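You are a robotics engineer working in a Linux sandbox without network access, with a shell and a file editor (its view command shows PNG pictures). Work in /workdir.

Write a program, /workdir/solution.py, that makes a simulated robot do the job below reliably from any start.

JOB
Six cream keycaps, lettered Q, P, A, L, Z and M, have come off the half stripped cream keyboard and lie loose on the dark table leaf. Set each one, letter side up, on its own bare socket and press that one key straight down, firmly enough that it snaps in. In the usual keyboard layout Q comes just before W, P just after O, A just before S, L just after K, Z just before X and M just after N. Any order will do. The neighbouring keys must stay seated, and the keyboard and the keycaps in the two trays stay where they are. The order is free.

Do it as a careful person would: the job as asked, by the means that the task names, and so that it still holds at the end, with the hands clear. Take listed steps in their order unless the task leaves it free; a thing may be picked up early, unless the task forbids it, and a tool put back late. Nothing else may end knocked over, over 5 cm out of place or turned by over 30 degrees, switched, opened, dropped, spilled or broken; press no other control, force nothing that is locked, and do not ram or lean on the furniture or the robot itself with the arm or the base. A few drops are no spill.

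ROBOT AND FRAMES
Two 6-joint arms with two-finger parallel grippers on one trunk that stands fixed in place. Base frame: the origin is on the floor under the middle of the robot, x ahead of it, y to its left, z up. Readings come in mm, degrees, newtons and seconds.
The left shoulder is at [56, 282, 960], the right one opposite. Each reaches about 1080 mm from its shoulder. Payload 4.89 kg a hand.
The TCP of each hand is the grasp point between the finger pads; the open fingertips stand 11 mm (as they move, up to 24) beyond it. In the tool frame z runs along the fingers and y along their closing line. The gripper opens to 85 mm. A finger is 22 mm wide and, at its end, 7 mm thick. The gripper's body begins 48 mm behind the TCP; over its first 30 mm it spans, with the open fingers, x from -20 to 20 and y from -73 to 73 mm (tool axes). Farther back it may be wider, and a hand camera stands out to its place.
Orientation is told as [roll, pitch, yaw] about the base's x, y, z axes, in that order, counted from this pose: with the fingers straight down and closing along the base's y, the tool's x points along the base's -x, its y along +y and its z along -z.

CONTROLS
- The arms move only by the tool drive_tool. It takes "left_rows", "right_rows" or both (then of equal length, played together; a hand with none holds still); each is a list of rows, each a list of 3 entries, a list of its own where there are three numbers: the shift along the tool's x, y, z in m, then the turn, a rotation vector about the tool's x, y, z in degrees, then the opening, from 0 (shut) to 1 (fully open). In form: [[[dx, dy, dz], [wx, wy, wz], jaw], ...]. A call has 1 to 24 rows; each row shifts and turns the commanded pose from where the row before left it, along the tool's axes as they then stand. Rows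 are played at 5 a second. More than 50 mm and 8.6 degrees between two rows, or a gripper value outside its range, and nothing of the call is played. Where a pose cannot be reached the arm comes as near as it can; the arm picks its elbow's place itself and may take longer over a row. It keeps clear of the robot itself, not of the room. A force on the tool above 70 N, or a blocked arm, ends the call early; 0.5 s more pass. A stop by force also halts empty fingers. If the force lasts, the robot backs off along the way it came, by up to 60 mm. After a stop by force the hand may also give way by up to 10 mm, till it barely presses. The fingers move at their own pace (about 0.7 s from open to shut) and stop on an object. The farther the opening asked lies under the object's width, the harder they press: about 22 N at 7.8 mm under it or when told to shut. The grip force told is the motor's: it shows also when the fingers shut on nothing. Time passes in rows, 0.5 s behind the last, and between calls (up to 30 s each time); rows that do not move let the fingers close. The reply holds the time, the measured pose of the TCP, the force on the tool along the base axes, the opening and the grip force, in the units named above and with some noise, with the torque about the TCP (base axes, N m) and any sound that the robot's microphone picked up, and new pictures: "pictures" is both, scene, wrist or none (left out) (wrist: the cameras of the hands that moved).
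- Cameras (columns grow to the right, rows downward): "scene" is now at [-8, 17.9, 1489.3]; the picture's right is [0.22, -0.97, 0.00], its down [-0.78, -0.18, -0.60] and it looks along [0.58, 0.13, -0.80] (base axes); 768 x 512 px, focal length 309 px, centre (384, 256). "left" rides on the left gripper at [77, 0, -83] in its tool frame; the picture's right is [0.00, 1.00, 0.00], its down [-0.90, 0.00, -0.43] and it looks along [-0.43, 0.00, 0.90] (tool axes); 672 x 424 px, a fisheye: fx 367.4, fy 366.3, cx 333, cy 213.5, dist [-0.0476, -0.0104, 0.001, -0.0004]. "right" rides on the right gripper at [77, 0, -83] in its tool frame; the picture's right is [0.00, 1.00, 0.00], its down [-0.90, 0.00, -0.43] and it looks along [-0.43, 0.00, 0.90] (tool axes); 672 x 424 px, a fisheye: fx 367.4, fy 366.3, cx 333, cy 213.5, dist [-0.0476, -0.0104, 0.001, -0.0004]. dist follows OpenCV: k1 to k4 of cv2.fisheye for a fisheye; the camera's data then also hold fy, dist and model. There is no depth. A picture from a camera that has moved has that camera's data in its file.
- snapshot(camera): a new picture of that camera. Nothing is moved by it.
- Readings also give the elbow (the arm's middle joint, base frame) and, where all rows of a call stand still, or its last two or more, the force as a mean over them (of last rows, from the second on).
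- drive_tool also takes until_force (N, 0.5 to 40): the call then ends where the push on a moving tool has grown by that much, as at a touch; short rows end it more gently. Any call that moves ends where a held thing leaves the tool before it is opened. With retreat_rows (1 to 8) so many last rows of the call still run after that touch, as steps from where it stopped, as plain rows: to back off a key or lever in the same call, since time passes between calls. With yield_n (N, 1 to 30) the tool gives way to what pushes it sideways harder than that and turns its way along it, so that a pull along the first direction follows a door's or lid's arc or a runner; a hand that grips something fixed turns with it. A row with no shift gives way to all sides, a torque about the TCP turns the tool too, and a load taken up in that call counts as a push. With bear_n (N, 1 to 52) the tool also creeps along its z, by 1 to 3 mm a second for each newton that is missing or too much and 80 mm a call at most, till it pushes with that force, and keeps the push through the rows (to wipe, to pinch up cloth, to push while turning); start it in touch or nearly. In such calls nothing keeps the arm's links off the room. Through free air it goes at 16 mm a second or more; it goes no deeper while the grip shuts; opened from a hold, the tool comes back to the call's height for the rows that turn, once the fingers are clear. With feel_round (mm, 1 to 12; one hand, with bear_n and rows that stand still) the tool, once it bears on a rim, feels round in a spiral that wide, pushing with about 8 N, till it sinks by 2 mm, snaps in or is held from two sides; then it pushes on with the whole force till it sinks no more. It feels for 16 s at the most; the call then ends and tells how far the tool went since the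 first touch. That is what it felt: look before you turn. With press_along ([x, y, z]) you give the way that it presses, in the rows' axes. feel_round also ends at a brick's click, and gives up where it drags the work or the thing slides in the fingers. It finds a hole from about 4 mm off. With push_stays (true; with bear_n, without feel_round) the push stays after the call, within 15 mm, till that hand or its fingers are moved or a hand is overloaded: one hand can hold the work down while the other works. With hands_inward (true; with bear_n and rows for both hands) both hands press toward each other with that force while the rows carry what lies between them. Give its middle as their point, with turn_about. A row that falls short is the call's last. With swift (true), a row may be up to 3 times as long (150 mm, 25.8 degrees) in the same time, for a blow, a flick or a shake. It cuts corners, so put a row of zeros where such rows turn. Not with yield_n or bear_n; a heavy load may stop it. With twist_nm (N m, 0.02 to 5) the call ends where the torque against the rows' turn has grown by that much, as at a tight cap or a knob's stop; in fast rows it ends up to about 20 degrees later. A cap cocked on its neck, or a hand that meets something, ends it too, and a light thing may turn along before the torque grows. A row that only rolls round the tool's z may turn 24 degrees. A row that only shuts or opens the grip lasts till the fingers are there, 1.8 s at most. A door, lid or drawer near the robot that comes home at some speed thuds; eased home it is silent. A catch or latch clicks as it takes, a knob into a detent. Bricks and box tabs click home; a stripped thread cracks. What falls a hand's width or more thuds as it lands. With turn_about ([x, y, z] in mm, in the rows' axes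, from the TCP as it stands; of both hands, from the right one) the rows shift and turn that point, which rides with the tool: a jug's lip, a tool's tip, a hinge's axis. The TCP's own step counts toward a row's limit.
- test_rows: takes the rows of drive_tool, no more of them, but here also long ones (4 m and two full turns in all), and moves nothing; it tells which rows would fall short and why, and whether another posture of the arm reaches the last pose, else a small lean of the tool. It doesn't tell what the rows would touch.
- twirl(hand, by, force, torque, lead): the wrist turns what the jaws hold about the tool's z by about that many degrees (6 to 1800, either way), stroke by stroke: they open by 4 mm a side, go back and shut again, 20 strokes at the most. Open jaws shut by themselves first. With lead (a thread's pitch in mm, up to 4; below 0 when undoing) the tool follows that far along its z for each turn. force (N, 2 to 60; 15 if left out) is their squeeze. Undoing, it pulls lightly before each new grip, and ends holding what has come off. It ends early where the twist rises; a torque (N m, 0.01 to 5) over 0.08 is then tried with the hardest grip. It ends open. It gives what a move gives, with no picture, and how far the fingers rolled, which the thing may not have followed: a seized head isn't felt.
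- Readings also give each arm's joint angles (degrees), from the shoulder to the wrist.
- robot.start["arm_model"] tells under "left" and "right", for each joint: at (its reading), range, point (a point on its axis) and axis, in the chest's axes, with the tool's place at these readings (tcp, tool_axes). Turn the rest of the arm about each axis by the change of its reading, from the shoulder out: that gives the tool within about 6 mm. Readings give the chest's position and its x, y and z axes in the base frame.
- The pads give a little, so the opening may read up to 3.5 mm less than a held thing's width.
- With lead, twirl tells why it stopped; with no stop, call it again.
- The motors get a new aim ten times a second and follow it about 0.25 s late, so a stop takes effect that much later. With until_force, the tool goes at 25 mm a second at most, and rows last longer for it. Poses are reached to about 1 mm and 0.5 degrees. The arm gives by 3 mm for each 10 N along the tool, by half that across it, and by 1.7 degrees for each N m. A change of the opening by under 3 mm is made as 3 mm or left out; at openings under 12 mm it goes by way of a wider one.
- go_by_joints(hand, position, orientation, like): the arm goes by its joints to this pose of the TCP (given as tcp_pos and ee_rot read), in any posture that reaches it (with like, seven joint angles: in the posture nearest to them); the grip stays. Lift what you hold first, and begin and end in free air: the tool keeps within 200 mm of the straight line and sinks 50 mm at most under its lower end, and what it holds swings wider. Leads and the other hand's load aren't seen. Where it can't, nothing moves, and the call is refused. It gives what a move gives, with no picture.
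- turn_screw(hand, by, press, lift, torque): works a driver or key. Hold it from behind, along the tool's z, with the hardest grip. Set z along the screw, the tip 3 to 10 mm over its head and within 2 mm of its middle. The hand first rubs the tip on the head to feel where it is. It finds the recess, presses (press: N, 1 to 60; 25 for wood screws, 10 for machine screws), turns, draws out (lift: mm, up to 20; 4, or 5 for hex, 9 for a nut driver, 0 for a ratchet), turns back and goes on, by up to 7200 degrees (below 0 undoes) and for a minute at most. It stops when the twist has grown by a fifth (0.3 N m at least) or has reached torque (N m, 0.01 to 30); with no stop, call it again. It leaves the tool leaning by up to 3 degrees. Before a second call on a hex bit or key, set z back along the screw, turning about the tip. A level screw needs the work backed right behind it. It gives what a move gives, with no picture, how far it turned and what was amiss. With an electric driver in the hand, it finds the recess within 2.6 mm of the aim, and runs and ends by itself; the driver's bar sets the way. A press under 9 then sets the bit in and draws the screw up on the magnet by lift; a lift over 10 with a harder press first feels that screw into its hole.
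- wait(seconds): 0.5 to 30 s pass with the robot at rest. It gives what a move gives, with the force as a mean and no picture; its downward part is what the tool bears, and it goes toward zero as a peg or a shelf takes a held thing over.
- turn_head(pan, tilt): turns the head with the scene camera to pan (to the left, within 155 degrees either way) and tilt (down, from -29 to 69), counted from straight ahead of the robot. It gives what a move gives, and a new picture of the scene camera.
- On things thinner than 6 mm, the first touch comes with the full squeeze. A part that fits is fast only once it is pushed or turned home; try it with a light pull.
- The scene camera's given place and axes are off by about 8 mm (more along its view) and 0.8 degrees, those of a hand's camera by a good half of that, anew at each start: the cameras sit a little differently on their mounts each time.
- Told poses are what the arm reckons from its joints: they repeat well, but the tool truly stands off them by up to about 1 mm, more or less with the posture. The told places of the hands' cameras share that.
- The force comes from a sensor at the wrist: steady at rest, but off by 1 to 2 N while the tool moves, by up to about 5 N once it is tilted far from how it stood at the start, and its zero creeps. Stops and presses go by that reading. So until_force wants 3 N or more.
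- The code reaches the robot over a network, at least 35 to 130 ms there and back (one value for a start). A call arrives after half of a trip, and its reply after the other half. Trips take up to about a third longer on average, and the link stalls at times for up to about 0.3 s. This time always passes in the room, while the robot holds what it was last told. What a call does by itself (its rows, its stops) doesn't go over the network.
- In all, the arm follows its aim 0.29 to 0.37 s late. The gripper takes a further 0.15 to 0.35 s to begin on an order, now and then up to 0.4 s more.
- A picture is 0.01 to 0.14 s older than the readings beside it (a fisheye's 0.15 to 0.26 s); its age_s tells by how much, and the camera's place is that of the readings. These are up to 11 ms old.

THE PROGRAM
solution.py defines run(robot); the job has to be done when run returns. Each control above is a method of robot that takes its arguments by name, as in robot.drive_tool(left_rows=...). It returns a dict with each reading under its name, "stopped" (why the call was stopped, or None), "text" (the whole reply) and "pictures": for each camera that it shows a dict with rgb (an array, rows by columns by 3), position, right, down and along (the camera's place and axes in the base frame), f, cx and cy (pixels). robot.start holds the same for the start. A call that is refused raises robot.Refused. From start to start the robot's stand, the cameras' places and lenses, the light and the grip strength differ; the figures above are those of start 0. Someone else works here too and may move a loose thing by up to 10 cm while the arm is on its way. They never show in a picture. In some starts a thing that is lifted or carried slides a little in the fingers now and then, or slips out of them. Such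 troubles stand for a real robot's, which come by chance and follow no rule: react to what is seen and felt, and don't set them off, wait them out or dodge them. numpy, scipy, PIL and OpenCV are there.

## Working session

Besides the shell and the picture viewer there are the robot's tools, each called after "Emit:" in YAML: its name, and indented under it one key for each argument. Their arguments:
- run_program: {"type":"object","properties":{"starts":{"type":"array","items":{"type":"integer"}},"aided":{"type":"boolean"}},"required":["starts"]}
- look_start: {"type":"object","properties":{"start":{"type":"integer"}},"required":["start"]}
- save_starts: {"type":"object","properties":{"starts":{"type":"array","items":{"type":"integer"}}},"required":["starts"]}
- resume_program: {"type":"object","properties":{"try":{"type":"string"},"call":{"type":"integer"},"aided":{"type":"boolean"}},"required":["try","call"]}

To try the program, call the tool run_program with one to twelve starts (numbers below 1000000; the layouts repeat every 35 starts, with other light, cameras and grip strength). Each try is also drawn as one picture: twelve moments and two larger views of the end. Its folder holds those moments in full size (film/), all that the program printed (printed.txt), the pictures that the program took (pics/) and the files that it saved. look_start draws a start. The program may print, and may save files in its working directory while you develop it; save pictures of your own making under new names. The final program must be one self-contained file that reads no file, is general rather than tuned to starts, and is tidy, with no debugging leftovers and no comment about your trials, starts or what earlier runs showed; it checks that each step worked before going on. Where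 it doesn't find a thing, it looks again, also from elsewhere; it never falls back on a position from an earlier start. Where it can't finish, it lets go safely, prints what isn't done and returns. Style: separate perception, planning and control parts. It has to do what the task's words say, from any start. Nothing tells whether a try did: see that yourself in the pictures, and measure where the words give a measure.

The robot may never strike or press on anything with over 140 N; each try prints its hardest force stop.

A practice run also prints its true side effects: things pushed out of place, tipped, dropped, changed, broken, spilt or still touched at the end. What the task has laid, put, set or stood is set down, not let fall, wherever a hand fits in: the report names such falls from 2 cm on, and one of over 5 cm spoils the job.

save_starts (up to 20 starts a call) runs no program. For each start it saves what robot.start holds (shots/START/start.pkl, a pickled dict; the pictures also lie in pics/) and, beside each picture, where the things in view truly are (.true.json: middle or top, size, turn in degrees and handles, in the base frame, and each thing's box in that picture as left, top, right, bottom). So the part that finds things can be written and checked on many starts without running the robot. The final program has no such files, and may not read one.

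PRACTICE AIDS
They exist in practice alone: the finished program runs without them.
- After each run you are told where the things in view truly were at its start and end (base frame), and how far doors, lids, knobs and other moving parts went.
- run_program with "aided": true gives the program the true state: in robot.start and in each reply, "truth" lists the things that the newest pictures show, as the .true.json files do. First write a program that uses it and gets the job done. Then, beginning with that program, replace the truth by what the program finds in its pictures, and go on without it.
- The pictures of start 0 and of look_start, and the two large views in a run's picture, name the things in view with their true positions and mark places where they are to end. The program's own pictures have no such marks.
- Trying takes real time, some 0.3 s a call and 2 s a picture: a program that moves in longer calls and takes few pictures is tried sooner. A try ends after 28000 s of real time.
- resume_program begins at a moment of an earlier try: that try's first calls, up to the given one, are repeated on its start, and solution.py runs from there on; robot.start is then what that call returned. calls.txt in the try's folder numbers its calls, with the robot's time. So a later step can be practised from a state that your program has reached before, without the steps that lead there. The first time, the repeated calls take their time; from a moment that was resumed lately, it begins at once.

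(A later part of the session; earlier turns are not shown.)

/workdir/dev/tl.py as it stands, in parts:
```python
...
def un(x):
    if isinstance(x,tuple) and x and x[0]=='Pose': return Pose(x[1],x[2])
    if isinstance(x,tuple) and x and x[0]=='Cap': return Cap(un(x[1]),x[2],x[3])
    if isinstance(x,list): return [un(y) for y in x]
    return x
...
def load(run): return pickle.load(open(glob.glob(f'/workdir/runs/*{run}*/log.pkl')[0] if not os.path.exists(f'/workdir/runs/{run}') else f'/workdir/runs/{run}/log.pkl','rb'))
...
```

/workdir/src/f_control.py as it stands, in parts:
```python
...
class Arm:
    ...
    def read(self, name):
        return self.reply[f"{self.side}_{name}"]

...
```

```bash
cd /workdir && cat src/e_planning.py src/f_control.py
```

```text
# ---------------------------------------------------------------------------------------------
# Planning
# ---------------------------------------------------------------------------------------------

TOOL_IN_CAP = np.array([[0.0, -1, 0], [-1, 0, 0], [0, 0, -1]])      # camera on the typist's side
GRIP_OPENING = 13.8
APPROACH_OPENING = 30.0
RELEASE_OPENING = 21.0
GRIP_DEPTH = 4.2                # of the fingertips under the cap's top
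TIP_CLEARANCE = 0.8             # of the fingertips over the seated keys when a cap is let go
TRAVEL_HEIGHT = 54.0            # of the empty fingertips over the table
CARRY_STEP = 14.0
BERTH = 32.0                    # how far from the keyboard a cap is carried round it
MOST_LEAN = 70.0


@dataclass
class Grip:
    """How to take a cap: the tool's pose, the cap's width there, and the opening to come with.
    A regular grip holds an upright cap just as it has to be held over its socket."""
    tool: Pose
    width: float
    opening: float
    regular: bool


@dataclass
class Hold:
    """A cap as it was gripped: its pose in the tool's frame and the fingers' opening."""
    letter: str
    pose: Pose
    opening: float

    def expected(self, opening):
        """Its pose at this opening: as the tapered cap slides down, the fingers close."""
        return self.pose.plus((0, 0, np.clip(2 * (self.opening - opening) - 0.5, 0, 3)))


def tool_over(frame, tip_height, opening=GRIP_OPENING, yaw=0.0):
    """The tool square to a cap's or key's frame, with the fingertips at a height in it."""
    return frame @ Pose((0, 0, tip_height + tip_reach(opening)), turn(z=yaw) @ TOOL_IN_CAP)


def level(frame, height):
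    """The frame without its tilt, at a height."""
    return Pose((*frame.p[:2], height), turn(z=frame.heading))


def typist_pose(keyboard, offset, angles=(0, 0, 0)):
    """A tool pose from an offset (ahead, left, up) and roll, pitch, yaw, all as the typist sits."""
    return Pose(keyboard.p, turn(z=keyboard.heading + 90)) @ Pose(offset, tool_axes(*angles))


def overview_poses(keyboard, outward):
    """Poses from which a hand's camera sees the whole keyboard."""
    return [typist_pose(keyboard, (ahead, left * outward, up), (0, -10, 0))
            for ahead, left, up in ((-28, 60, 198), (-50, 0, 230), (-10, 110, 170))]


def calibration_poses(keyboard, outward):
    """Close views of the keyboard from many sides, which tell how the camera is mounted."""
    views = (((2, 30, 88), (0, -5, 0)), ((22, 30, 72), (0, -28, 0)),
             ((-8, -20, 72), (-25, -5, 0)), ((-8, 70, 72), (25, -5, 0)),
             ((-8, 10, 78), (0, 0, -80)), ((-8, 10, 78), (0, 0, 80)))
    return [typist_pose(keyboard, np.multiply(offset, (1, outward, 1)),
                        np.multiply(angles, (outward, 1, outward))) for offset, angles in views]


def survey_poses(keyboard, outward):
    """Poses for searching the keyboard and one half of the table leaf."""
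    return [typist_pose(keyboard, (ahead, left * outward, 190))
            for ahead, left in ((-55, 40), (-48, 270), (-120, 90), (-90, 390), (-10, 200))]


def gap_to_box(points, low, high):
    """The points' distances from a box; below 0 inside it."""
    outside = np.maximum(np.subtract(low, points), points - high)
    return np.linalg.norm(np.maximum(outside, 0), axis=-1) + np.minimum(outside.max(axis=-1), 0)


def cap_width(corners, tool, tips):
    """The least and the greatest tool y of the part of a cap that lies above the fingertips."""
    local = tool.inverse()(corners)
    shares = np.linspace(0, 1, 21)[:, None, None, None]
    points = (local[:, None] * shares + local[None] * (1 - shares)).reshape(-1, 3)
    across = points[points[:, 2] <= tips + 0.01, 1]
    return across.min(), across.max()


@dataclass
class Desk:
    """What stands on the table: the keyboard, its seated keys and the places of loose caps."""
    keyboard: Pose
    table: float
    seated: set
    loose: list

    def socket(self, letter):
        return self.keyboard.along(*KEYS[letter])

    @property
    def seated_places(self):
        return np.array([KEYS[letter] for letter in self.seated])

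    def room(self, points):
        """The least distance from the points to anything on the table."""
        local = self.keyboard.inverse()(points)
        gaps = [gap_to_box(local, (*CASE[0], -60), (*CASE[1], CASE_TOP)),
                gap_to_box(local[:, None] - self.seated_places, (-8, -8, -9), (8, 8.5, CAP_HEIGHT))]
        gaps += [gap_to_box(points - place, (-11, -11, -20), (11, 11, 12)) for place in self.loose]
        return min(gap.min() for gap in gaps)

    def free_spot(self, near, room=25.0):
        """A bare place on the table before the keyboard, turned as a cap belongs on it."""
        front = level(self.keyboard, self.table)
        spots = [front.along(x, CASE[0][1] - 45) for x in steps(240, 15)]
        return min(spots, key=lambda spot: norm((spot.p - near)[:2])
                   + 1000 * max(0.0, room - self.room(spot.p[None])))

    def grips(self, cap, upright):
        """Ways to take a cap from above that leave the fingers room, the best first."""
        corners = cap(CAP_CORNERS)
        middle, top, foot = corners.mean(axis=0), corners[:, 2].max(), corners[:, 2].min()
        axis = min(cap.R.T[:2], key=lambda each: abs(each[2]))
        heading = cap.heading if upright else np.degrees(np.arctan2(axis[1], axis[0]))
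        if (turn(z=heading) @ (0, -1, 0)) @ cap.R[:, 2] < -0.2:
            heading += 180              # the camera goes where a tipped cap's top points
        deepest = GRIP_DEPTH if upright else min(0.62 * (top - foot), top - self.table - 3)
        options = []
        for yaw, shift, spare, depth in product(range(-165, 181, 15), (0, 4, -4, 7, -7),
                                                (10, 5), {deepest, GRIP_DEPTH}):
            frame = Pose((*middle[:2], top - depth), turn(z=heading + yaw)).along(y=shift)
            low, high = cap_width(corners, tool_over(frame, 0), tip_reach(GRIP_OPENING))
            tool = tool_over(frame, 0, high - low).along(y=(low + high) / 2)
            inner = (high - low + spare) / 2
            pads = box(steps(FINGER_WIDTH / 2, 5.5), inner + np.array([0, 3, FINGER_THICKNESS]),
                       (tip_reach(2 * inner),))
            backs = box((-8, 0, 8), (inner + 12, inner + 15), tip_reach(2 * inner) - np.array([4, 20]))
            fingers = np.vstack([pads, backs, pads * (1, -1, 1), backs * (1, -1, 1)])
            cost = (abs(wrap(yaw, 90)) + 8 * (yaw != 0) + 4 * (abs(yaw) == 90) + abs(shift)
                    + (10 - spare) + 2 * (deepest - depth)
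                    + 40 * max(0.0, 1.5 - self.room(tool(fingers))))
            options.append((cost, Grip(tool, high - low, 2 * inner, upright and yaw == shift == 0)))
        return [grip for cost, grip in sorted(options, key=lambda option: option[0]) if cost < 110]

    def gate(self, point):
        """Where the way between a point and the open table crosses the keyboard's berth."""
        frame = level(self.keyboard, point[2])
        x, y, _ = frame.inverse()(point)
        side, front = CASE[1][0] + BERTH, CASE[0][1] - BERTH
        if abs(x) >= side or y <= front:
            return point

        def cost(gate):
            way = np.linspace((x, y), gate, 20)[:, None] - self.seated_places[:, :2]
            return norm(np.subtract(gate, (x, y))) + 60 * np.any(np.abs(way).max(axis=-1) < 17)

        return frame((*min(((side, y), (-side, y), (x, front)), key=cost), 0))

    def corners_between(self, begin, end):
        """The corners of the keyboard's berth that a way between two points must go round."""
        frame = level(self.keyboard, begin[2])
        ends = frame.inverse()([begin, end])
        side, front = CASE[1][0] + BERTH, CASE[0][1] - BERTH
        corners = []
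        for sign in ((1, -1) if ends[0, 0] > ends[1, 0] else (-1, 1)):
            beyond = sign * ends[:, 0] > side - 0.1
            if beyond.sum() == 1 and ends[beyond, 1] > front:
                corners.append(frame((sign * side, front, 0)))
        return corners

    def carry_height(self, tool, held):
        """How high the tool must be here for the held cap and the fingers to pass closely."""
        corners = (tool @ held)(CAP_CORNERS)
        lowest = min(corners[:, 2].min(), tool((0, 0, tip_reach(GRIP_OPENING)))[2])
        local = self.keyboard.inverse()(corners)[:, :2]
        middle, half = (local.max(axis=0) + local.min(axis=0)) / 2, np.ptp(local, axis=0) / 2
        plane = self.keyboard((*np.clip(middle, *CASE), 0))[2]
        to_keys = np.abs(middle - self.seated_places[:, :2])
        needs = [self.table + 5 - lowest]
        needs += [place[2] + 20 - lowest for place in self.loose
                  if norm((place - tool.p)[:2]) < 36]
        if gap_to_box(middle, *CASE) < 24:
            needs.append(plane + 6.5 - lowest)
        if to_keys.max(axis=1).min() < 32:
            needs.append(plane + CAP_HEIGHT + 2.5 + tip_reach(GRIP_OPENING) - tool.p[2])
        if np.all(to_keys < half + 8, axis=1).any():
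            needs.append(plane + CAP_HEIGHT + 4 - lowest)
        return tool.p[2] + max(needs)

    def carry_way(self, begin, goal, held):
        """Tool poses that carry a cap low over the table, round the keyboard rather than over it,
        so that a cap that slips does not fall far. They end over the goal."""
        first, last = begin.along(*held.p), goal.along(*held.p)
        out, back = self.gate(first.p), self.gate(last.p)
        marks = [Pose(point, first.R) for point in (first.p, out, *self.corners_between(out, back))]
        marks += [Pose(back, last.R), last]
        poses = [begin]
        for mark, following in zip(marks, marks[1:]):
            shift, rotation = following.p - mark.p, turn_vector(mark.R.T @ following.R)
            count = int(np.ceil(max(norm(shift[:2]) / CARRY_STEP, norm(rotation) / 8)))
            poses += [Pose(mark.p + shift * share, mark.R @ turn(*rotation * share)).along(*-held.p)
                      for share in np.linspace(0, 1, count + 1)[1:]]
        needed = [self.carry_height(pose, held) for pose in poses]
        heights = [*maximum_filter1d(needed, 3), needed[-1]]
        return [Pose((*pose.p[:2], height), pose.R)
                for pose, height in zip([*poses, poses[-1]], heights)]

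    def release_pose(self, letter, held):
        """The tool's pose that holds a cap over its socket with the fingers just over the keys."""
        middle = held((0, 0, CAP_HEIGHT / 3))
        return tool_over(self.socket(letter), CAP_HEIGHT + TIP_CLEARANCE).along(*-middle[:2])

    def press_frame(self, letter):
        """Where the shut fingertips press a cap: shifted off the seated keys of the next rows."""
        taken = {np.sign(y) for x, y, _ in self.seated_places - KEYS[letter]
                 if abs(x) < PITCH and abs(y) < 1.5 * PITCH}
        return self.socket(letter).along(y=CAP_TOP[:, 1].mean() - 2 * sum(taken))


def on_socket(socket, cap):
    """Whether a cap sits squarely enough on its socket to be pressed."""
    offset = socket.inverse() @ cap
    return norm(offset.p[:2]) < 1.3 and abs(offset.heading) < 6
# ---------------------------------------------------------------------------------------------
# Control
# ---------------------------------------------------------------------------------------------

ROW_SHIFT, ROW_TURN, MOST_ROWS = 45.0, 8.4, 24
GIVE_ALONG, GIVE_ACROSS = 0.43, 0.15        # mm that the tool gives for each newton
HARDEST_PRESS = 30.0
LIGHT_GRIP = (2.5, 13.0)                    # a harder grip shoots a slipping cap away
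REACH_MARGIN = 18.0


class Trouble(Exception):
    """A step did not work out."""


class Arm:
    """One arm with its camera, and the keyboard and the table as this arm reckons them."""

    def __init__(self, robot, side):
        self.robot, self.side = robot, side
        self.outward = 1 if side == "left" else -1
        self.reply = robot.start
        self.aim = self.pose
        self.jaw = FULL_OPENING
        self.sounds = []
        self.mount = Pose()
        self.keyboard = None
        self.table = None

    def read(self, name):
        return self.reply[f"{self.side}_{name}"]

    @property
    def pose(self):
        return Pose(self.read("tcp_pos"), tool_axes(*self.read("ee_rot")))

    @property
    def force(self):
        return np.array(self.reply.get(f"{self.side}_mean force", self.read("contact_force")))

    @property
    def tips(self):
        return self.pose((0, 0, tip_reach(self.read("opening"))))

    @property
    def holding(self):
        return self.read("finger_force") > 1 and self.read("opening") > 5

    def row(self, shift=(0, 0, 0), rotation=(0, 0, 0)):
        return [[float(x) / 1000 for x in shift], [float(x) for x in rotation],
                self.jaw / FULL_OPENING]

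    def rows_between(self, begin, goal, stride):
        """Rows along the straight line between two poses."""
        shift, rotation = goal.p - begin.p, turn_vector(begin.R.T @ goal.R)
        count = int(np.ceil(max(norm(shift) / stride, norm(rotation) / ROW_TURN, 1)))
        return [self.row((begin.R @ turn(*rotation * i / count)).T @ shift / count,
                         rotation / count) for i in range(count)]

    def drive(self, rows, **options):
        self.reply = self.robot.drive_tool(**{f"{self.side}_rows": rows}, **options)
        if self.reply.get("heard"):
            self.sounds.append(str(self.reply["heard"]))
        return not self.reply["stopped"]

    def travel(self, goals, stride=ROW_SHIFT, still=2, **options):
        """Drive through the goals; False if the arm was stopped on its way."""
        rows = [row for begin, goal in zip([self.aim, *goals], goals)
                for row in self.rows_between(begin, goal, stride)] + [self.row()] * still
        passing = {name: value for name, value in options.items() if name != "pictures"}
        for first in range(0, len(rows), MOST_ROWS):
            last = first + MOST_ROWS >= len(rows)
            if not self.drive(rows[first:first + MOST_ROWS], **(options if last else passing)):
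                self.aim = self.pose
                return False
        self.aim = goals[-1] if goals else self.aim
        return True

    def move(self, *goals, jaw=None, **options):
        """Move through free air and check the arrival."""
        self.jaw = self.jaw if jaw is None else jaw
        if not self.travel(goals, **options):
            raise Trouble(f"the {self.side} arm was stopped: {self.reply['stopped']}")
        miss = self.aim.inverse() @ self.pose
        shift, rotation = miss.p, turn_vector(miss.R)
        gains = (0.25 if norm(shift) < 1.5 else 1.0), (0.1 if norm(rotation) < 1.2 else 1.0)
        self.aim = self.aim.changed([*shift * gains[0], *rotation * gains[1]])
        if norm(shift) > 8:
            raise Trouble(f"the {self.side} arm fell {norm(shift):.0f} mm short")

    def look(self, *goals, **options):
        """Move, then give the hand camera's view without the fingers."""
        self.move(*goals, pictures="wrist", **options)
        view = View(self.reply["pictures"][self.side], self.mount)
        for part in finger_parts(self.read("opening")):
            view.hide(self.pose(part))
        return view

    def way_to(self, goal):
        """Goals that lead to a pose over everything on the table."""
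        height = self.table + TRAVEL_HEIGHT + tip_reach(GRIP_OPENING)
        if norm((goal.p - self.aim.p)[:2]) < 8:
            return [goal]
        raised = [pose.plus(UP * (height - pose.p[2])) for pose in (self.aim, goal)
                  if pose.p[2] < height - 1]
        return [*raised, goal]

    def reaches(self, *goals):
        """Whether the arm gets to these poses one after the other, with room to spare."""
        away = goals[-1].p - self.read("elbow")
        beyond = goals[-1].plus(REACH_MARGIN * away * (1, 1, 0) / norm(away[:2]))
        changes = [begin.inverse() @ goal
                   for begin, goal in zip([self.aim, *goals], [*goals, beyond])]
        rows = [self.row(change.p, turn_vector(change.R)) for change in changes]
        return "every row is in reach" in self.robot.test_rows(**{f"{self.side}_rows": rows})["text"]

    def rise(self, height):
        """Straight up until the fingertips are at this height."""
        self.aim = self.aim if norm(self.aim.p - self.pose.p) < 1.5 else self.pose
        if self.tips[2] < height - 2:
            self.move(self.aim.plus(UP * (height - self.tips[2])))

    def park(self):
        """Out of the other arm's way and of the head camera's sight."""
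        goal = Pose((600, 400 * self.outward, 1030), tool_axes())
        if norm(goal.p - self.aim.p) > 5:
            self.move(self.aim.plus(UP * np.clip(goal.p[2] - self.aim.p[2], 0, 60)), goal, still=0)

    def pinch(self, width):
        """Close the fingers lightly on a thing of about this width; whether they hold it."""
        asked = width - 2.4
        for attempt in range(6):
            if attempt:
                self.move(jaw=asked + 5, still=1)
            self.move(jaw=asked, still=3)
            force = self.read("finger_force")
            if force > LIGHT_GRIP[1]:
                asked = max(asked + 0.35, self.read("opening") - 1.2)
            elif force < LIGHT_GRIP[0]:
                asked -= 0.4 if force > 0.6 else 1.2 * 2 ** attempt
            if LIGHT_GRIP[0] <= force <= LIGHT_GRIP[1] or asked < 2:
                break
        return self.holding

    def feel(self, depth, force=3.0):
        """Creep along the fingers until they touch; the fingertips' place then, or None."""
        if self.travel([self.aim.along(z=depth)], stride=0.8, still=0, until_force=force):
            return None
        return self.tips

    def press_to_snap(self, top):
        """Push on a cap whose top is at the frame `top`, harder and harder, until it snaps."""
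        idle, heard = self.force, len(self.sounds)
        goal = self.aim.along(z=top.inverse()(self.tips)[2] + 3 * GIVE_ALONG)
        for _ in range(int(HARDEST_PRESS * GIVE_ALONG) + 4):
            if not self.travel([goal], stride=1.5):
                break
            push = (self.force - idle) @ -self.aim.R
            if any("snap" in sound for sound in self.sounds[heard:]):
                return True
            if push[2] > HARDEST_PRESS or top.inverse()(self.tips)[2] > 1.5:
                break
            goal = self.aim.along(*-0.7 * GIVE_ACROSS * push[:2], 1.0)
        return False
```

```bash
cd /workdir && cat src/g_job.py; cat dev/foot.py
```

```text
# ---------------------------------------------------------------------------------------------
# The job
# ---------------------------------------------------------------------------------------------

MOST_ROUNDS = 14
HEAD_TURNS = ((0, 42), (0, 55), (25, 42), (-25, 42))


class Job:
    def __init__(self, robot):
        self.robot = robot
        self.arms = [Arm(robot, side) for side in ("left", "right")]
        self.arm = None
        self.rough_keyboard = None
        self.seated = set(KEYS) - set(LOOSE)
        self.places = []
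        self.upset = False

    @property
    def missing(self):
        return [letter for letter in KEYS if letter not in self.seated]

    @property
    def desk(self):
        return Desk(self.arm.keyboard, self.arm.table, self.seated, self.places)

    def do(self):
        self.find_keyboard()
        for _ in range(MOST_ROUNDS):
            try:
                if self.upset:
                    self.recover()
                if not self.missing:
                    return
                if self.places:
                    self.fit_next()
                else:
                    self.search()
            except (Trouble, self.robot.Refused) as trouble:
                print(f"Starting anew: {str(trouble).split(';')[0]}.")
                self.upset = True

    # Getting ready

    def find_keyboard(self):
        for arm in self.arms:
            arm.park()
        for pan, tilt in HEAD_TURNS:
            view = View(self.robot.turn_head(pan=pan, tilt=tilt)["pictures"]["scene"])
            self.rough_keyboard = search_keyboard(view)
            if self.rough_keyboard:
                return
        raise Trouble("the keyboard is not in sight")

    def use(self, arm):
        """Make this the working arm, with its camera calibrated."""
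        if self.arm not in (arm, None):
            self.arm.park()
        self.arm = arm
        if arm.keyboard is None:
            self.calibrate()

    def calibrate(self):
        arm = self.arm
        for pose in overview_poses(self.rough_keyboard, arm.outward):
            view = arm.look(pose, jaw=FULL_OPENING)
            keyboard = see_keyboard(view, self.rough_keyboard, 130, steps(72, 8), steps(4, 2))
            if keyboard:
                break
        else:
            raise Trouble(f"the {arm.side} camera does not find the keyboard")
        sightings = []
        for pose in calibration_poses(keyboard, arm.outward):
            view = arm.look(pose)
            seen = see_keyboard(view, keyboard, 30, steps(8, 4))
            if seen:
                sightings.append((view.told, view.camera.inverse() @ seen))
        if len(sightings) < 5:
            raise Trouble(f"the {arm.side} camera lost sight of the keyboard")
        mount, keyboard, misfit = solve_mount(sightings)
        if misfit > 1.5:
            raise Trouble(f"the views of the {arm.side} camera do not agree")
        arm.mount, arm.keyboard, arm.table = mount, keyboard, keyboard.p[2] - KEYBOARD_HEIGHT
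        self.rough_keyboard = keyboard
        for pose in survey_poses(keyboard, arm.outward)[:2]:
            self.survey(pose)
        self.touch_table()

    def touch_table(self):
        """Feel the table's true height, and correct the camera's height by it."""
        arm = self.arm
        near = arm.keyboard.along(x=-100 * arm.outward).p
        spot = self.desk.free_spot(near)
        arm.move(*arm.way_to(tool_over(spot, 20)), tool_over(spot, 4), jaw=GRIP_OPENING)
        felt = arm.feel(9)
        if felt is not None and abs(felt[2] - arm.table) < 3.5:
            correction = UP * (felt[2] - arm.table)
            told = View(arm.robot.start["pictures"][arm.side]).told.R
            arm.mount = arm.mount.plus(correction @ told)
            arm.keyboard, arm.table = arm.keyboard.plus(correction), felt[2]
        arm.rise(arm.table + TRAVEL_HEIGHT)

    # Finding the caps

    def survey(self, pose):
        """Look at the table from a pose and note the places of the caps that show."""
        arm = self.arm
        view = arm.look(*arm.way_to(pose), jaw=FULL_OPENING)
        for place in spot_caps(view, arm.keyboard, np.append(pose.p[:2], arm.table)):
            self.note(place)

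    def note(self, place):
        self.forget(place)
        self.places.append(place)

    def forget(self, place):
        self.places = [other for other in self.places if norm((other - place)[:2]) > 14]

    def search(self):
        """Survey both halves of the leaf until a cap shows."""
        fresh = [arm for arm in self.arms if arm.keyboard is None]
        if fresh:
            return self.use(fresh[0])
        for index in range(len(survey_poses(self.rough_keyboard, 1))):
            for arm in sorted(self.arms, key=lambda each: each is not self.arm):
                self.use(arm)
                self.survey(survey_poses(arm.keyboard, arm.outward)[index])
                if self.places:
                    return
        raise Trouble("no loose cap is in sight")

    def arm_for(self, place):
        """The arm on the side of a place; near the middle, the working arm."""
        if abs(place[1]) < 100:
            return self.arm
        return self.arms[0 if place[1] > 0 else 1]

    def inspect(self, place):
        """The loose cap at a place, from close by; from other sides if its letter is unclear."""
        arm = self.arm
        for yaw in (0, 70, -70):
            frame = Pose((*place[:2], arm.table), turn(z=arm.keyboard.heading + yaw))
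            pose = tool_over(frame.along(y=10), TRAVEL_HEIGHT)
            view = arm.look(*arm.way_to(pose), jaw=APPROACH_OPENING)
            cap = see_loose_cap(view, arm.keyboard, frame.p)
            if cap is None:
                raise Trouble("a cap is not where it was seen")
            if cap.letter in self.missing:
                return cap
        raise Trouble("a cap's letter cannot be read")

    # Fitting a cap

    def fit_next(self):
        place = min(self.places, key=lambda each: (self.arm_for(each) is not self.arm, each[0]))
        self.use(self.arm_for(place))
        self.forget(place)
        cap = self.inspect(place)
        self.forget(cap.pose.p)
        arm = self.arm
        socket = tool_over(self.desk.socket(cap.letter), CAP_HEIGHT)
        direct = arm.reaches(socket)
        hold, regular = self.pick(cap)
        if direct and regular:
            self.set_on_socket(hold)
            self.square_up(cap.letter)
            self.press_home(cap.letter)
        else:
            self.set_aside(hold.pose, socket.p * (1, direct, 1))
            if not direct:
                self.use(self.arms[arm is self.arms[0]])

    def pick(self, cap):
        """Take a loose cap by the top of its sides."""
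        arm = self.arm
        grip = self.desk.grips(cap.pose, True)[0]
        hover = grip.tool.along(z=-12)
        view = arm.look(hover.plus(UP * (arm.aim.p[2] - hover.p[2])), hover, jaw=grip.opening)
        seen = see_known_cap(view, cap.pose, cap.letter, ON_TABLE)
        if seen is None:
            raise Trouble(f"{cap.letter} has been moved")
        pose = level(seen.pose, arm.table)
        tool = pose @ level(cap.pose, arm.table).inverse() @ grip.tool
        arm.move(tool.along(z=-7), tool, stride=4, until_force=6)
        if not arm.pinch(grip.width):
            raise Trouble(f"the fingers missed {cap.letter}")
        held = tool.inverse() @ pose
        held.p[2] = (arm.pose.inverse() @ pose).p[2]
        return Hold(cap.letter, held, arm.read("opening")), grip.regular

    def see_held(self, view, hold):
        """The held cap's pose in the tool's frame."""
        arm = self.arm
        guess = arm.pose @ hold.expected(arm.read("opening"))
        cap = see_known_cap(view, guess, hold.letter, IN_FINGERS) if arm.holding else None
        if cap is None:
            raise Trouble(f"{hold.letter} has slipped")
        return arm.pose.inverse() @ cap.pose

    def update_keyboard(self, view):
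        keyboard = see_keyboard(view, self.arm.keyboard, 110)
        if keyboard is None:
            raise Trouble("the keyboard is not where it was")
        self.arm.keyboard = keyboard

    def set_on_socket(self, hold):
        """Carry the cap over its socket, aim by eye, and let it go just over the socket."""
        arm, letter = self.arm, hold.letter
        way = self.desk.carry_way(arm.aim, self.desk.release_pose(letter, hold.pose), hold.pose)
        view = arm.look(*way, stride=CARRY_STEP + 1)
        self.update_keyboard(view)
        goal = self.desk.release_pose(letter, self.see_held(view, hold))
        view = arm.look(goal.along(z=-1), goal, stride=3, until_force=4)
        self.see_held(view, hold)
        arm.move(jaw=RELEASE_OPENING, still=3)

    def square_up(self, letter):
        """Check that a cap rests squarely on its socket; slide it there if it is a little off."""
        arm = self.arm
        for _ in range(4):
            socket = arm.keyboard.along(*KEYS[letter])
            view = arm.look(tool_over(socket, CAP_HEIGHT + 13), jaw=RELEASE_OPENING)
            self.update_keyboard(view)
            socket = arm.keyboard.along(*KEYS[letter]).along(z=CAP_PROUD)
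            cap = see_known_cap(view, socket, letter, ON_SOCKET)
            if cap is None:
                break
            if on_socket(socket, cap.pose):
                return
            self.slide(socket, socket.inverse() @ cap.pose)
        raise Trouble(f"{letter} is not square on its socket")

    def slide(self, socket, offset):
        """Draw a cap that rests off its socket onto it, under the shut fingertips."""
        arm = self.arm
        resting = socket @ level(offset, 0)
        arm.move(tool_over(resting, CAP_HEIGHT + 6, 0), jaw=0, still=3)
        touched = arm.feel(7)
        if touched is not None:
            arm.travel([socket @ resting.inverse() @ arm.aim], stride=0.7)
        arm.move(arm.aim.along(z=-8))

    def press_home(self, letter):
        arm = self.arm
        frame = self.desk.press_frame(letter)
        arm.move(tool_over(frame, CAP_HEIGHT + 8, 0), jaw=0, still=3)
        arm.move(tool_over(frame, CAP_HEIGHT + CAP_PROUD + 2, 0), stride=3)
        snapped = arm.press_to_snap(frame.along(z=CAP_HEIGHT + CAP_PROUD))
        arm.move(tool_over(frame, CAP_HEIGHT + 14, 0))
        if not snapped:
            raise Trouble(f"{letter} did not snap in")
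        self.seated.add(letter)

    def set_aside(self, held, near):
        """Stand the held cap on a free spot of the table and note it there."""
        arm = self.arm
        spot = self.desk.free_spot(near)
        arm.move(*self.desk.carry_way(arm.aim, spot @ held.inverse(), held), stride=CARRY_STEP + 1)
        arm.feel(10)
        arm.move(jaw=APPROACH_OPENING, still=3)
        arm.rise(arm.table + TRAVEL_HEIGHT)
        self.note(spot.p)

    # Troubles and the end

    def recover(self):
        """Free the hand and look at the table around it."""
        arm, self.upset = self.arm, False
        if arm is None or arm.keyboard is None:
            return
        arm.rise(arm.table + TRAVEL_HEIGHT)
        if arm.holding:
            self.set_aside(Pose((0, 0, 30.2), TOOL_IN_CAP), arm.aim.p)
        self.survey(survey_poses(arm.keyboard, arm.outward)[0])

    def finish(self):
        for arm in sorted(self.arms, key=lambda each: each is not self.arm):
            arm.park()
        print(f"Not seated: {', '.join(self.missing)}." if self.missing else "All caps are seated.")


def run(robot):
    job = Job(robot)
    try:
        job.do()
    except (Trouble, robot.Refused) as trouble:
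        print(f"Giving up: {trouble}.")
    job.finish()


# ---- development logging ----
import pickle as _pk, traceback as _tb
_LOG = []
class _Proxy:
    def __init__(s, r): s._r = r; s.start = r.start; s.Refused = r.Refused
    def __getattr__(s, n):
        def f(**k):
            r = getattr(s._r, n)(**k); _LOG.append(('call', n, k, r)); return r
        return f
def _plain(x):
    if isinstance(x, Pose): return ('Pose', x.p, x.R)
    if isinstance(x, Cap): return ('Cap', _plain(x.pose), x.letter, x.support)
    if isinstance(x, Hold): return ('Cap', _plain(x.pose), x.letter, x.opening)
    if isinstance(x, View): return ('View', _plain(x.camera))
    if isinstance(x, (list, tuple)): return [_plain(y) for y in x]
    if isinstance(x, (Job, Arm)): return None
    return x
def _spy(owner, name):
    f = owner[name] if isinstance(owner, dict) else getattr(owner, name)
    def g(*a, **k):
        if not isinstance(owner, dict): _LOG.append(('enter', name, _plain(a), None))
        try: r = f(*a, **k)
        except Exception as e:
            _LOG.append(('raise', name, _plain(a), str(e))); raise
        _LOG.append(('fn', name, _plain(a), _plain(r))); return r
    if isinstance(owner, dict): owner[name] = g
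    else: setattr(owner, name, g)
for _n in list(globals()):
    if _n.startswith(('see_', 'spot_', 'search_', 'solve_')): _spy(globals(), _n)
for _n in list(vars(Job)):
    if callable(vars(Job)[_n]) and _n not in ('__init__', 'note', 'forget', 'arm_for', 'use') and not isinstance(vars(Job)[_n], staticmethod): _spy(Job, _n)
_run = run
def run(robot):
    try: _run(_Proxy(robot))
    except Exception: print(_tb.format_exc()[-900:])
    _pk.dump(_LOG, open('log.pkl', 'wb'))
```

```bash
cd /workdir && ls runs; for d in runs/014*; do echo == $d; cat $d/printed.txt | head -20; done; cat dev/tl.py; cat dev/slips.py; cat dev/mkexp.py; cat dev/stat.py
```

```text
003_start0
004_start1
005_start0
006_start0
007_start0
008_start1
008_start10
008_start2
008_start3
008_start5
008_start9
009_start0
010_start0
011_start0
012_start1
012_start2
012_start3
012_start4
012_start5
012_start6
012_start7
012_start8
013_start1
014_start1
014_start2
014_start5
014_start7
== runs/014_start1
Starting anew: the right arm was stopped: stopped in row 3 (right hand): the held thing left the tool.
Starting anew: the right arm was stopped: stopped in row 3 (right hand): the held thing left the tool.
All caps are seated.
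== runs/014_start2
All caps are seated.
== runs/014_start5
All caps are seated.
== runs/014_start7
Starting anew: the right arm was stopped: stopped in row 3 (right hand): the held thing left the tool.
All caps are seated.
"""timeline of a run: python dev/tl.py RUN [from] [to]"""
exec(open('/workdir/dev/base.py').read())
def un(x):
    if isinstance(x,tuple) and x and x[0]=='Pose': return Pose(x[1],x[2])
    if isinstance(x,tuple) and x and x[0]=='Cap': return Cap(un(x[1]),x[2],x[3])
    if isinstance(x,list): return [un(y) for y in x]
    return x
def fmt(x):
    if isinstance(x,Pose): return f"[{x.p[0]:.1f} {x.p[1]:.1f} {x.p[2]:.1f} h{x.heading:.1f} t{x.tilt:.1f}]"
    if isinstance(x,Cap): return f"{x.letter}{fmt(x.pose)}s{x.support:.2f}"
    if isinstance(x,list): return '('+' '.join(fmt(y) for y in x if y is not None and not(isinstance(y,tuple)))+')'
    if isinstance(x,np.ndarray): return str(x.round(1))
    if isinstance(x,float): return f'{x:.2f}'
    return str(x)
def load(run): return pickle.load(open(glob.glob(f'/workdir/runs/*{run}*/log.pkl')[0] if not os.path.exists(f'/workdir/runs/{run}') else f'/workdir/runs/{run}/log.pkl','rb'))
def views(L):
    """yield (index, name, view, args, result) for each perception call"""
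    last=None
    for i,(k,n,a,r) in enumerate(L):
        if k=='call' and r.get('pictures'): last=r
        if k=='fn' and a and isinstance(a[0],tuple) and a[0][0]=='View':
            h=list(last['pictures'])[0]
            v=View(last['pictures'][h]) if h=='scene' else hview(last,h,View(last['pictures'][h]).told.inverse()@un(a[0][1]))
            v.reply=last;v.side=h
            yield i,n,v,un(a[1:]),un(r)
if __name__=='__main__' and sys.argv[0].endswith('tl.py'):
    L=load(sys.argv[1]);lo,hi=(int(x) for x in (sys.argv[2:]+['0','9999'][len(sys.argv)-2:]))
    c=0
    for i,(k,n,a,r) in enumerate(L):
        if k=='call' and n!='test_rows': c+=1
        if not lo<=i<=hi: continue
        if k=='call':
            if n=='test_rows': print(i,'   test',r['text'][:80]);continue
            h='left' if 'left_rows' in a else 'right'
            print(i,f"   c{c} {h[0]}",r[h+'_tcp_pos'],r[h+'_ee_rot'],'F',np.round(r.get(h+'_mean force',r[h+'_contact_force']),1),'o',r[h+'_opening'],r['stopped'] or '',r.get('heard',''),'P' if r.get('pictures') else '')
        elif k=='enter': print(i,'>',n,fmt(un(a))[:100])
        elif k=='raise': print(i,'!',n,r)
        elif r is not None or n.startswith('see'): print(i,'  =',n,fmt(un(r))[:300])
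exec(open('/workdir/dev/tl.py').read())
ims=[]
for run in sys.argv[1:]:
    L=load(run);prev={}
    for i,(k,n,a,r) in enumerate(L):
        if k=='call' and n=='drive_tool':
            h='left' if 'left_rows' in a else 'right'
            if r['stopped'] and 'left the tool' in r['stopped']:
                p=prev[h];rows=a[h+'_rows']
                print(run,i,h,'from',p[h+'_tcp_pos'],'o',p[h+'_opening'],'t',p['time'],'to',r[h+'_tcp_pos'],'t',r['time'],r['stopped'][:18],'of',len(rows),[int(round(norm(x[0])*1000)) for x in rows],r.get('heard',''))
                q=[x[3] for x in L[i+1:] if x[0]=='call' and x[3].get('pictures')]
                for x in q[:1]:
                    im=list(x['pictures'].values())[0]['rgb'][::-1,::-1,::-1].copy();cv2.putText(im,f'{run} {i}',(5,15),0,.5,(0,255,255),1);ims.append(im)
            prev[h]=r
sheet(ims,3)
"""python dev/mkexp.py RUN body.py : solution.py = src + restored calibration + experiment body (defines experiment(job))"""
exec(open('/workdir/dev/tl.py').read())
L=load(sys.argv[1]);S={}
for i,n,v,a,r in views(L):
    if v.side=='scene': continue
    s=S.setdefault(v.side,{});m=v.told.inverse()@v.camera;s['mount']=(m.p.tolist(),m.R.tolist())
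    if n in('spot_caps','see_loose_cap'): s['kb']=(a[0].p.tolist(),a[0].R.tolist());s['table']=float(a[1][2])
src='\n\n\n'.join(open(f).read().strip('\n') for f in sorted(glob.glob('/workdir/src/*.py')))+'\n'
src+=f'''
_S={S!r}
def run(robot):
    job=Job(robot)
    for arm in job.arms:
        s=_S.get(arm.side,{{}})
        if 'kb' in s:
            arm.mount=Pose(s['mount'][0],np.array(s['mount'][1]));arm.keyboard=job.rough_keyboard=Pose(s['kb'][0],np.array(s['kb'][1]));arm.table=s['table']
        arm.jaw=min(arm.read('opening'),85.)
    experiment(job)
'''+open(sys.argv[2]).read()+open('/workdir/dev/foot.py').read()
open('/workdir/solution.py','w').write(src)
exec(open('/workdir/dev/tl.py').read())
for d in sorted(glob.glob(f'/workdir/runs/{sys.argv[1]}*')):
    L=pickle.load(open(d+'/log.pkl','rb'));out=[];last=None
    for i,(k,n,a,r) in enumerate(L):
        if k=='call' and n=='drive_tool':
            h='left' if 'left_rows' in a else 'right';last=r
            if 'snap' in str(r.get('heard','')): out.append(f"snapF{pf[2]:.0f}>{r[h+'_mean force'][2]:.0f}/{r[h+'_mean force'][0]:.1f} |")
            elif r.get('heard'): out.append(str(r['heard']))
            pf=r.get(h+'_mean force',[0,0,0])
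        if k=='fn' and n=='pick': c=un(r);out.append(f"{c.letter} d{34.4-c.pose.p[2]:.1f} o{c.support} f{last[h+'_finger_force']:.0f}")
        if k=='fn' and n=='see_held': p=un(r);held=f"x{p.p[0]:.1f} t{180-p.tilt:.0f} o{last[h+'_opening']}"
        if k=='fn' and n=='set_on_socket': out.append(held)
        if k=='enter' and n=='slide': out.append('SLIDE'+fmt(un(a[2])))
    print(d.split('/')[-1],' '.join(out))
```

```bash
cd /workdir && python dev/slips.py 014_start1 014_start7; python dev/stat.py 014; cat dev/base.py
```

```text
014_start1 197 right from [726.3, -5.2, 810.3] o 25.2 t 176.5 to [726.3, -5.2, 810.3] t 178.5 stopped in row 3 ( of 3 [0, 0, 0] 
014_start1 364 right from [850.1, -280.9, 810.0] o 24.8 t 299.7 to [850.1, -280.8, 810.1] t 301.8 stopped in row 3 ( of 3 [0, 0, 0] 
014_start7 241 right from [731.2, -280.4, 809.8] o 24.8 t 202.1 to [731.1, -280.4, 810.0] t 204.4 stopped in row 3 ( of 3 [0, 0, 0] 
import pickle,time,sys,glob,os
for f in sorted(glob.glob('/workdir/src/*.py')): exec(open(f).read())
np.set_printoptions(suppress=True,precision=2,linewidth=170)
CAL=pickle.load(open('/workdir/dev/cal.pkl','rb'))
def hview(r,h,mount):
    v=View(r['pictures'][h],mount);tool=Pose(r[h+'_tcp_pos'],tool_axes(*r[h+'_ee_rot']));v.tool=tool
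    for part in finger_parts(r[h+'_opening']): v.hide(tool(part))
    return v
def show(v,pose=None,half=40,z=4,at=None):
    c=v.project(pose([0,0,5]) if at is None else at).astype(int);g=np.pad(v.gray,half,mode='edge');hd=np.pad(v.hidden,half)
    crop=cv2.resize(g[c[1]:c[1]+2*half,c[0]:c[0]+2*half],None,fx=z,fy=z,interpolation=cv2.INTER_CUBIC)
    crop=cv2.cvtColor(np.clip(crop,0,255).astype(np.uint8),cv2.COLOR_GRAY2BGR)
    m=cv2.resize(hd[c[1]:c[1]+2*half,c[0]:c[0]+2*half],None,fx=z,fy=z,interpolation=0)>0;crop[m,0]=np.minimum(crop[m,0].astype(int)+60,255)
    if pose is not None:
        for q in v.project(pose(CAP_CORNERS)): cv2.circle(crop,tuple(((q-c+half+.5)*z-.5).round().astype(int)),2,(0,0,255),-1)
    return crop[::-1,::-1].copy()
def sheet(ims,cols,out='/workdir/dev/m.png'):
    ims=list(ims)
    while len(ims)%cols: ims.append(np.zeros_like(ims[0]))
    cv2.imwrite(out,np.vstack([np.hstack(ims[i:i+cols]) for i in range(0,len(ims),cols)]))
def closeups():
    for s in (1,2,3,5,9,10):
        l=pickle.load(open(f'/workdir/runs/008_start{s}/log.pkl','rb'))
        pics=[(h,r) for t,h,r in l if r.get('pictures')]
        ky=(50,-50,0)[s%3]
        for i0,h,caps in ((1,'left',[('Q',730,230),('A',790,300),('L',850,230)]),(15,'right',[('Z',730,-230),('P',790,-330),('M',850,-230)])):
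            mp,mR,kp,kR=CAL[s,h]
            for j,(L,x,y) in enumerate(caps):
                for k in (0,1):
                    r=pics[i0+8+2*j+k][1]
                    yield s,h,L,k,hview(r,h,Pose(mp,mR)),Pose((x,y+ky,kp[2]-21.6),turn(z=-90)),Pose(kp,kR),rTraceback (most recent call last):
  File "/workdir/dev/stat.py", line 10, in <module>
    if k=='fn' and n=='pick': c=un(r);out.append(f"{c.letter} d{34.4-c.pose.p[2]:.1f} o{c.support} f{last[h+'_finger_force']:.0f}")
                                                    ^^^^^^^^
AttributeError: 'list' object has no attribute 'letter'
```

View /workdir/dev/m.png

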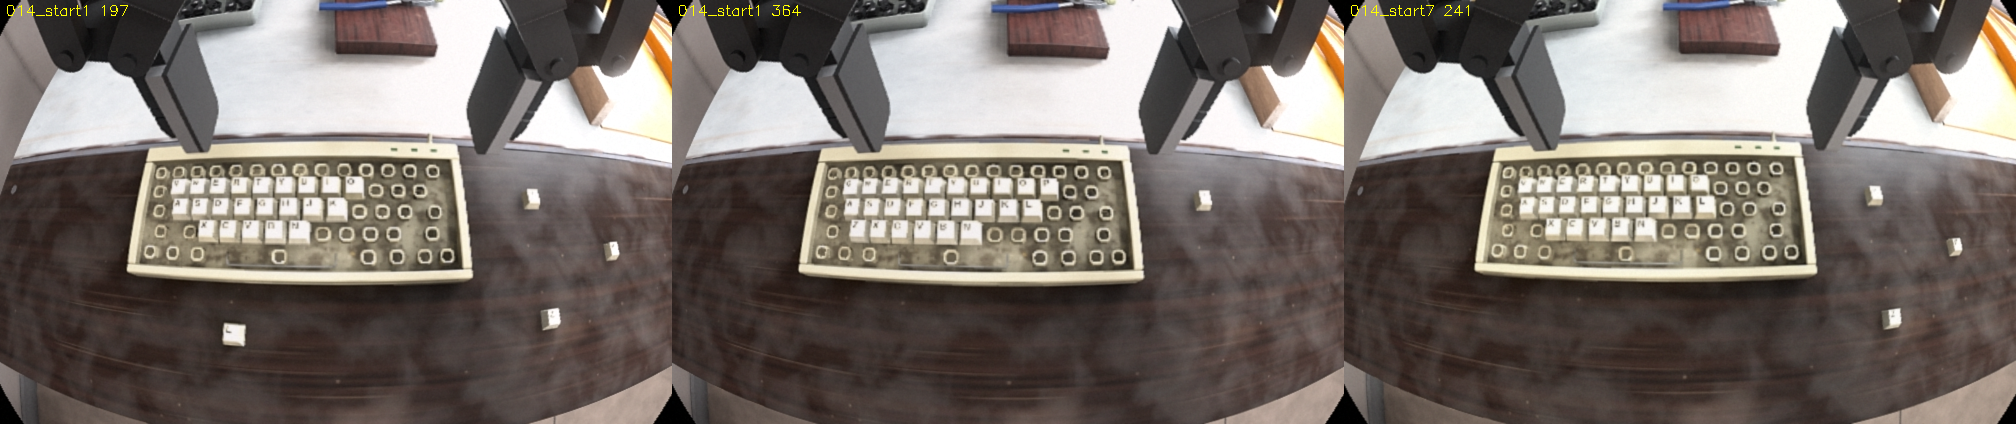

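```bash
cd /workdir && python - <<'E'
exec(open('/workdir/dev/tl.py').read())
for run in ['014_start1','014_start2','014_start5','014_start7']:
    L=load(run);inpick=False;out=[]
    for i,(k,n,a,r) in enumerate(L):
        if k=='enter' and n=='pick': inpick=True;out.append('\n  '+un(a[1]).letter)
        if k=='enter' and n in('square_up','inspect','recover'): inpick=False
        if inpick and k=='call' and n=='drive_tool':
            h='left' if 'left_rows' in a else 'right'
            j=a[h+'_rows'][-1][2]*85
            if j<20: out.append(f"[{j:.1f} o{r[h+'_opening']} f{r[h+'_finger_force']}{' STOP' if r['stopped'] else ''}]")
    print(run,' '.join(out))
E
```

```text
014_start1 
  Q [12.6 o13.9 f44.1] [17.9 o17.7 f0.1] [12.9 o13.9 f4.1] [12.9 o13.9 f4.4] [12.9 o13.9 f4.3] 
  A [12.6 o13.9 f16.3] [17.9 o18.0 f0.1] [12.9 o13.9 f2.8] [12.9 o13.9 f2.2] [12.9 o13.9 f2.3] 
  L [12.6 o13.6 f2.2] [17.2 o17.7 f0.1] [12.2 o13.6 f16.4] [17.6 o17.7 f0.1] [12.6 o13.6 f3.0] [12.6 o13.6 f2.8] [12.6 o13.6 f3.1 STOP] [13.8 o13.3 f0.1] [13.8 o13.3 f0.0 STOP] [13.8 o13.3 f0.1] 
  L [12.6 o16.3 f1.7 STOP] 
  L [12.6 o13.6 f4.8] [12.6 o13.6 f5.0] [12.6 o13.6 f5.3] 
  Z [12.6 o13.9 f43.6] [18.0 o17.7 f0.2] [13.0 o13.9 f4.2] [13.0 o13.9 f4.7] [13.0 o13.9 f4.8] [13.0 o13.9 f4.7] 
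  P [12.6 o13.6 f43.3] [18.0 o17.7 f0.0] [13.0 o13.6 f4.1] [13.0 o13.6 f4.2] [13.0 o13.6 f4.2] [13.0 o13.6 f3.9] 
  M [12.6 o13.9 f8.1 STOP] 
  M [12.6 o15.6 f0.0] [16.4 o16.3 f0.0] [11.4 o13.6 f17.4] [17.4 o18.0 f0.0] [12.4 o13.6 f44.1] [17.8 o17.7 f0.1] [12.8 o13.6 f4.2] [12.8 o13.6 f4.4] [12.8 o13.6 f4.0] [12.8 o13.6 f4.4]
014_start2 
  Q [12.6 o13.9 f20.0] [18.0 o18.2 f0.0] [13.0 o13.9 f1.9] [17.6 o18.2 f0.1] [12.6 o13.9 f18.0] [17.9 o18.2 f0.0] [12.9 o13.9 f2.1] [17.5 o18.2 f0.0] [12.5 o13.9 f18.3] [17.9 o18.2 f0.1] [12.9 o13.9 f18.3] [12.9 o13.9 f17.8] [12.9 o13.9 f17.4] 
  A [12.6 o13.9 f17.6] [17.9 o18.2 f0.1] [12.9 o13.9 f1.8] [17.5 o17.5 f0.1] [12.5 o13.9 f18.5] [17.9 o18.2 f0.1] [12.9 o13.9 f2.2] [17.5 o17.5 f0.0] [12.5 o13.9 f18.2] [17.8 o18.2 f0.1] [12.8 o13.9 f1.5] [12.8 o13.9 f2.3] [12.8 o13.9 f2.2] 
  L [12.6 o13.9 f19.4] [17.9 o18.2 f0.0] [12.9 o13.9 f1.7] [17.5 o17.5 f0.0] [12.5 o13.9 f18.8] [17.9 o18.2 f0.1] [12.9 o13.9 f1.5] [17.5 o17.5 f0.0] [12.5 o13.9 f18.9] [17.8 o18.2 f0.1] [12.8 o13.9 f1.7] [12.8 o13.9 f1.5] [12.8 o13.9 f1.7] [12.8 o13.9 f1.8] 
  Z [12.6 o13.5 f2.8] [12.6 o13.5 f1.9] [12.6 o13.5 f2.2] [12.6 o13.5 f2.3] 
  P [12.6 o13.5 f18.6] [18.0 o17.5 f0.0] [13.0 o13.5 f1.5] [17.6 o17.5 f0.0] [12.6 o13.5 f2.1] [17.2 o17.5 f0.0] [12.2 o13.5 f18.7] [17.5 o17.5 f0.1] [12.5 o13.5 f16.1] [17.9 o18.2 f0.0] [12.9 o13.5 f1.4] [12.9 o13.5 f2.0] [12.9 o13.5 f2.0] [12.9 o13.5 f1.9] 
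  M [12.6 o13.5 f1.0] [17.2 o17.5 f0.0] [12.2 o13.5 f15.9] [17.6 o18.2 f0.0] [12.6 o13.5 f18.4] [17.9 o17.5 f0.0] [12.9 o13.5 f1.7] [17.5 o17.5 f0.0] [12.5 o13.5 f15.8] [17.9 o18.2 f0.0] [12.9 o13.5 f2.0] [12.9 o13.5 f1.7] [12.9 o13.5 f1.8] [12.9 o13.5 f1.3]
014_start5 
  Q [12.6 o13.7 f28.5] [18.0 o17.8 f0.0] [13.0 o13.7 f2.8] [13.0 o13.7 f3.0] [13.0 o13.7 f2.7] 
  A [12.6 o14.1 f18.2] [18.0 o18.1 f0.2] [13.0 o14.1 f1.8] [17.6 o17.8 f0.0] [12.6 o14.1 f17.8] [17.9 o18.1 f0.1] [12.9 o14.1 f1.9] [17.5 o17.8 f0.2] [12.5 o13.7 f17.8] [17.9 o18.1 f0.0] [12.9 o13.7 f2.2] [12.9 o13.7 f1.4] [12.9 o13.7 f1.9] 
  L [12.6 o13.7 f1.2] [17.2 o17.8 f0.1] [12.2 o13.7 f28.9] [17.6 o17.8 f0.1] [12.6 o13.7 f2.2] [17.2 o17.0 f0.1] [12.2 o13.7 f17.6] [17.5 o17.8 f0.0] [12.5 o13.7 f2.0] [17.1 o17.0 f0.1] [12.1 o13.7 f17.3] [12.1 o13.7 f16.6] [12.1 o13.7 f16.9] [12.1 o13.7 f16.4] 
  Z [12.6 o13.7 f3.5] [12.6 o13.7 f3.3] [12.6 o13.7 f3.1] [12.6 o13.7 f3.2] 
  P [12.6 o13.7 f1.3] [17.2 o17.8 f0.1] [12.2 o13.7 f17.6] [17.6 o17.8 f0.1] [12.6 o13.7 f2.3] [17.2 o17.0 f0.0] [12.2 o13.7 f17.4] [17.5 o17.8 f0.0] [12.5 o13.7 f1.7] [17.1 o17.0 f0.1] [12.1 o13.7 f16.7] [12.1 o13.7 f17.0] [12.1 o13.7 f16.7] [12.1 o13.7 f17.0] 
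  M [12.6 o14.1 f17.4] [18.0 o18.1 f0.0] [13.0 o14.1 f1.6] [17.6 o17.8 f0.0] [12.6 o13.7 f29.2] [17.9 o17.8 f0.1] [12.9 o14.1 f2.8] [12.9 o13.7 f2.2] [12.9 o13.7 f2.1] [12.9 o13.7 f2.7]
014_start7 
  Q [12.6 o14.0 f4.2] [12.6 o14.0 f4.3] [12.6 o14.0 f3.9] 
  A [12.6 o14.0 f43.8] [17.9 o17.6 f0.1] [12.9 o14.0 f3.7] [12.9 o14.0 f3.9] [12.9 o14.0 f3.5] 
  L [12.6 o13.6 f2.2] [17.2 o17.6 f0.1] [12.2 o13.6 f43.9] [17.6 o17.2 f0.0] [12.6 o13.6 f4.5] [12.6 o13.6 f3.7] [12.6 o13.6 f4.4 STOP] [13.8 o13.2 f0.1] [13.8 o13.2 f0.0 STOP] [13.8 o13.2 f0.0] 
  L [12.6 o13.6 f3.6] [12.6 o13.6 f3.5] [12.6 o13.6 f3.9] 
  Z [12.6 o17.2 f1.1 STOP] 
  Z [12.6 o14.0 f43.3] [17.9 o17.6 f0.0] [12.9 o14.0 f3.8] [12.9 o14.0 f4.3] [12.9 o14.0 f4.7] [12.9 o14.0 f4.0] 
  P [12.6 o13.6 f1.8] [17.2 o17.2 f0.1] [12.2 o13.6 f3.4] [12.2 o13.6 f3.4] [12.2 o13.6 f3.7] [12.2 o13.6 f3.6] 
  M [12.6 o14.0 f2.6] [12.6 o13.6 f2.4] [12.6 o13.6 f2.6] [12.6 o13.6 f2.2]
```

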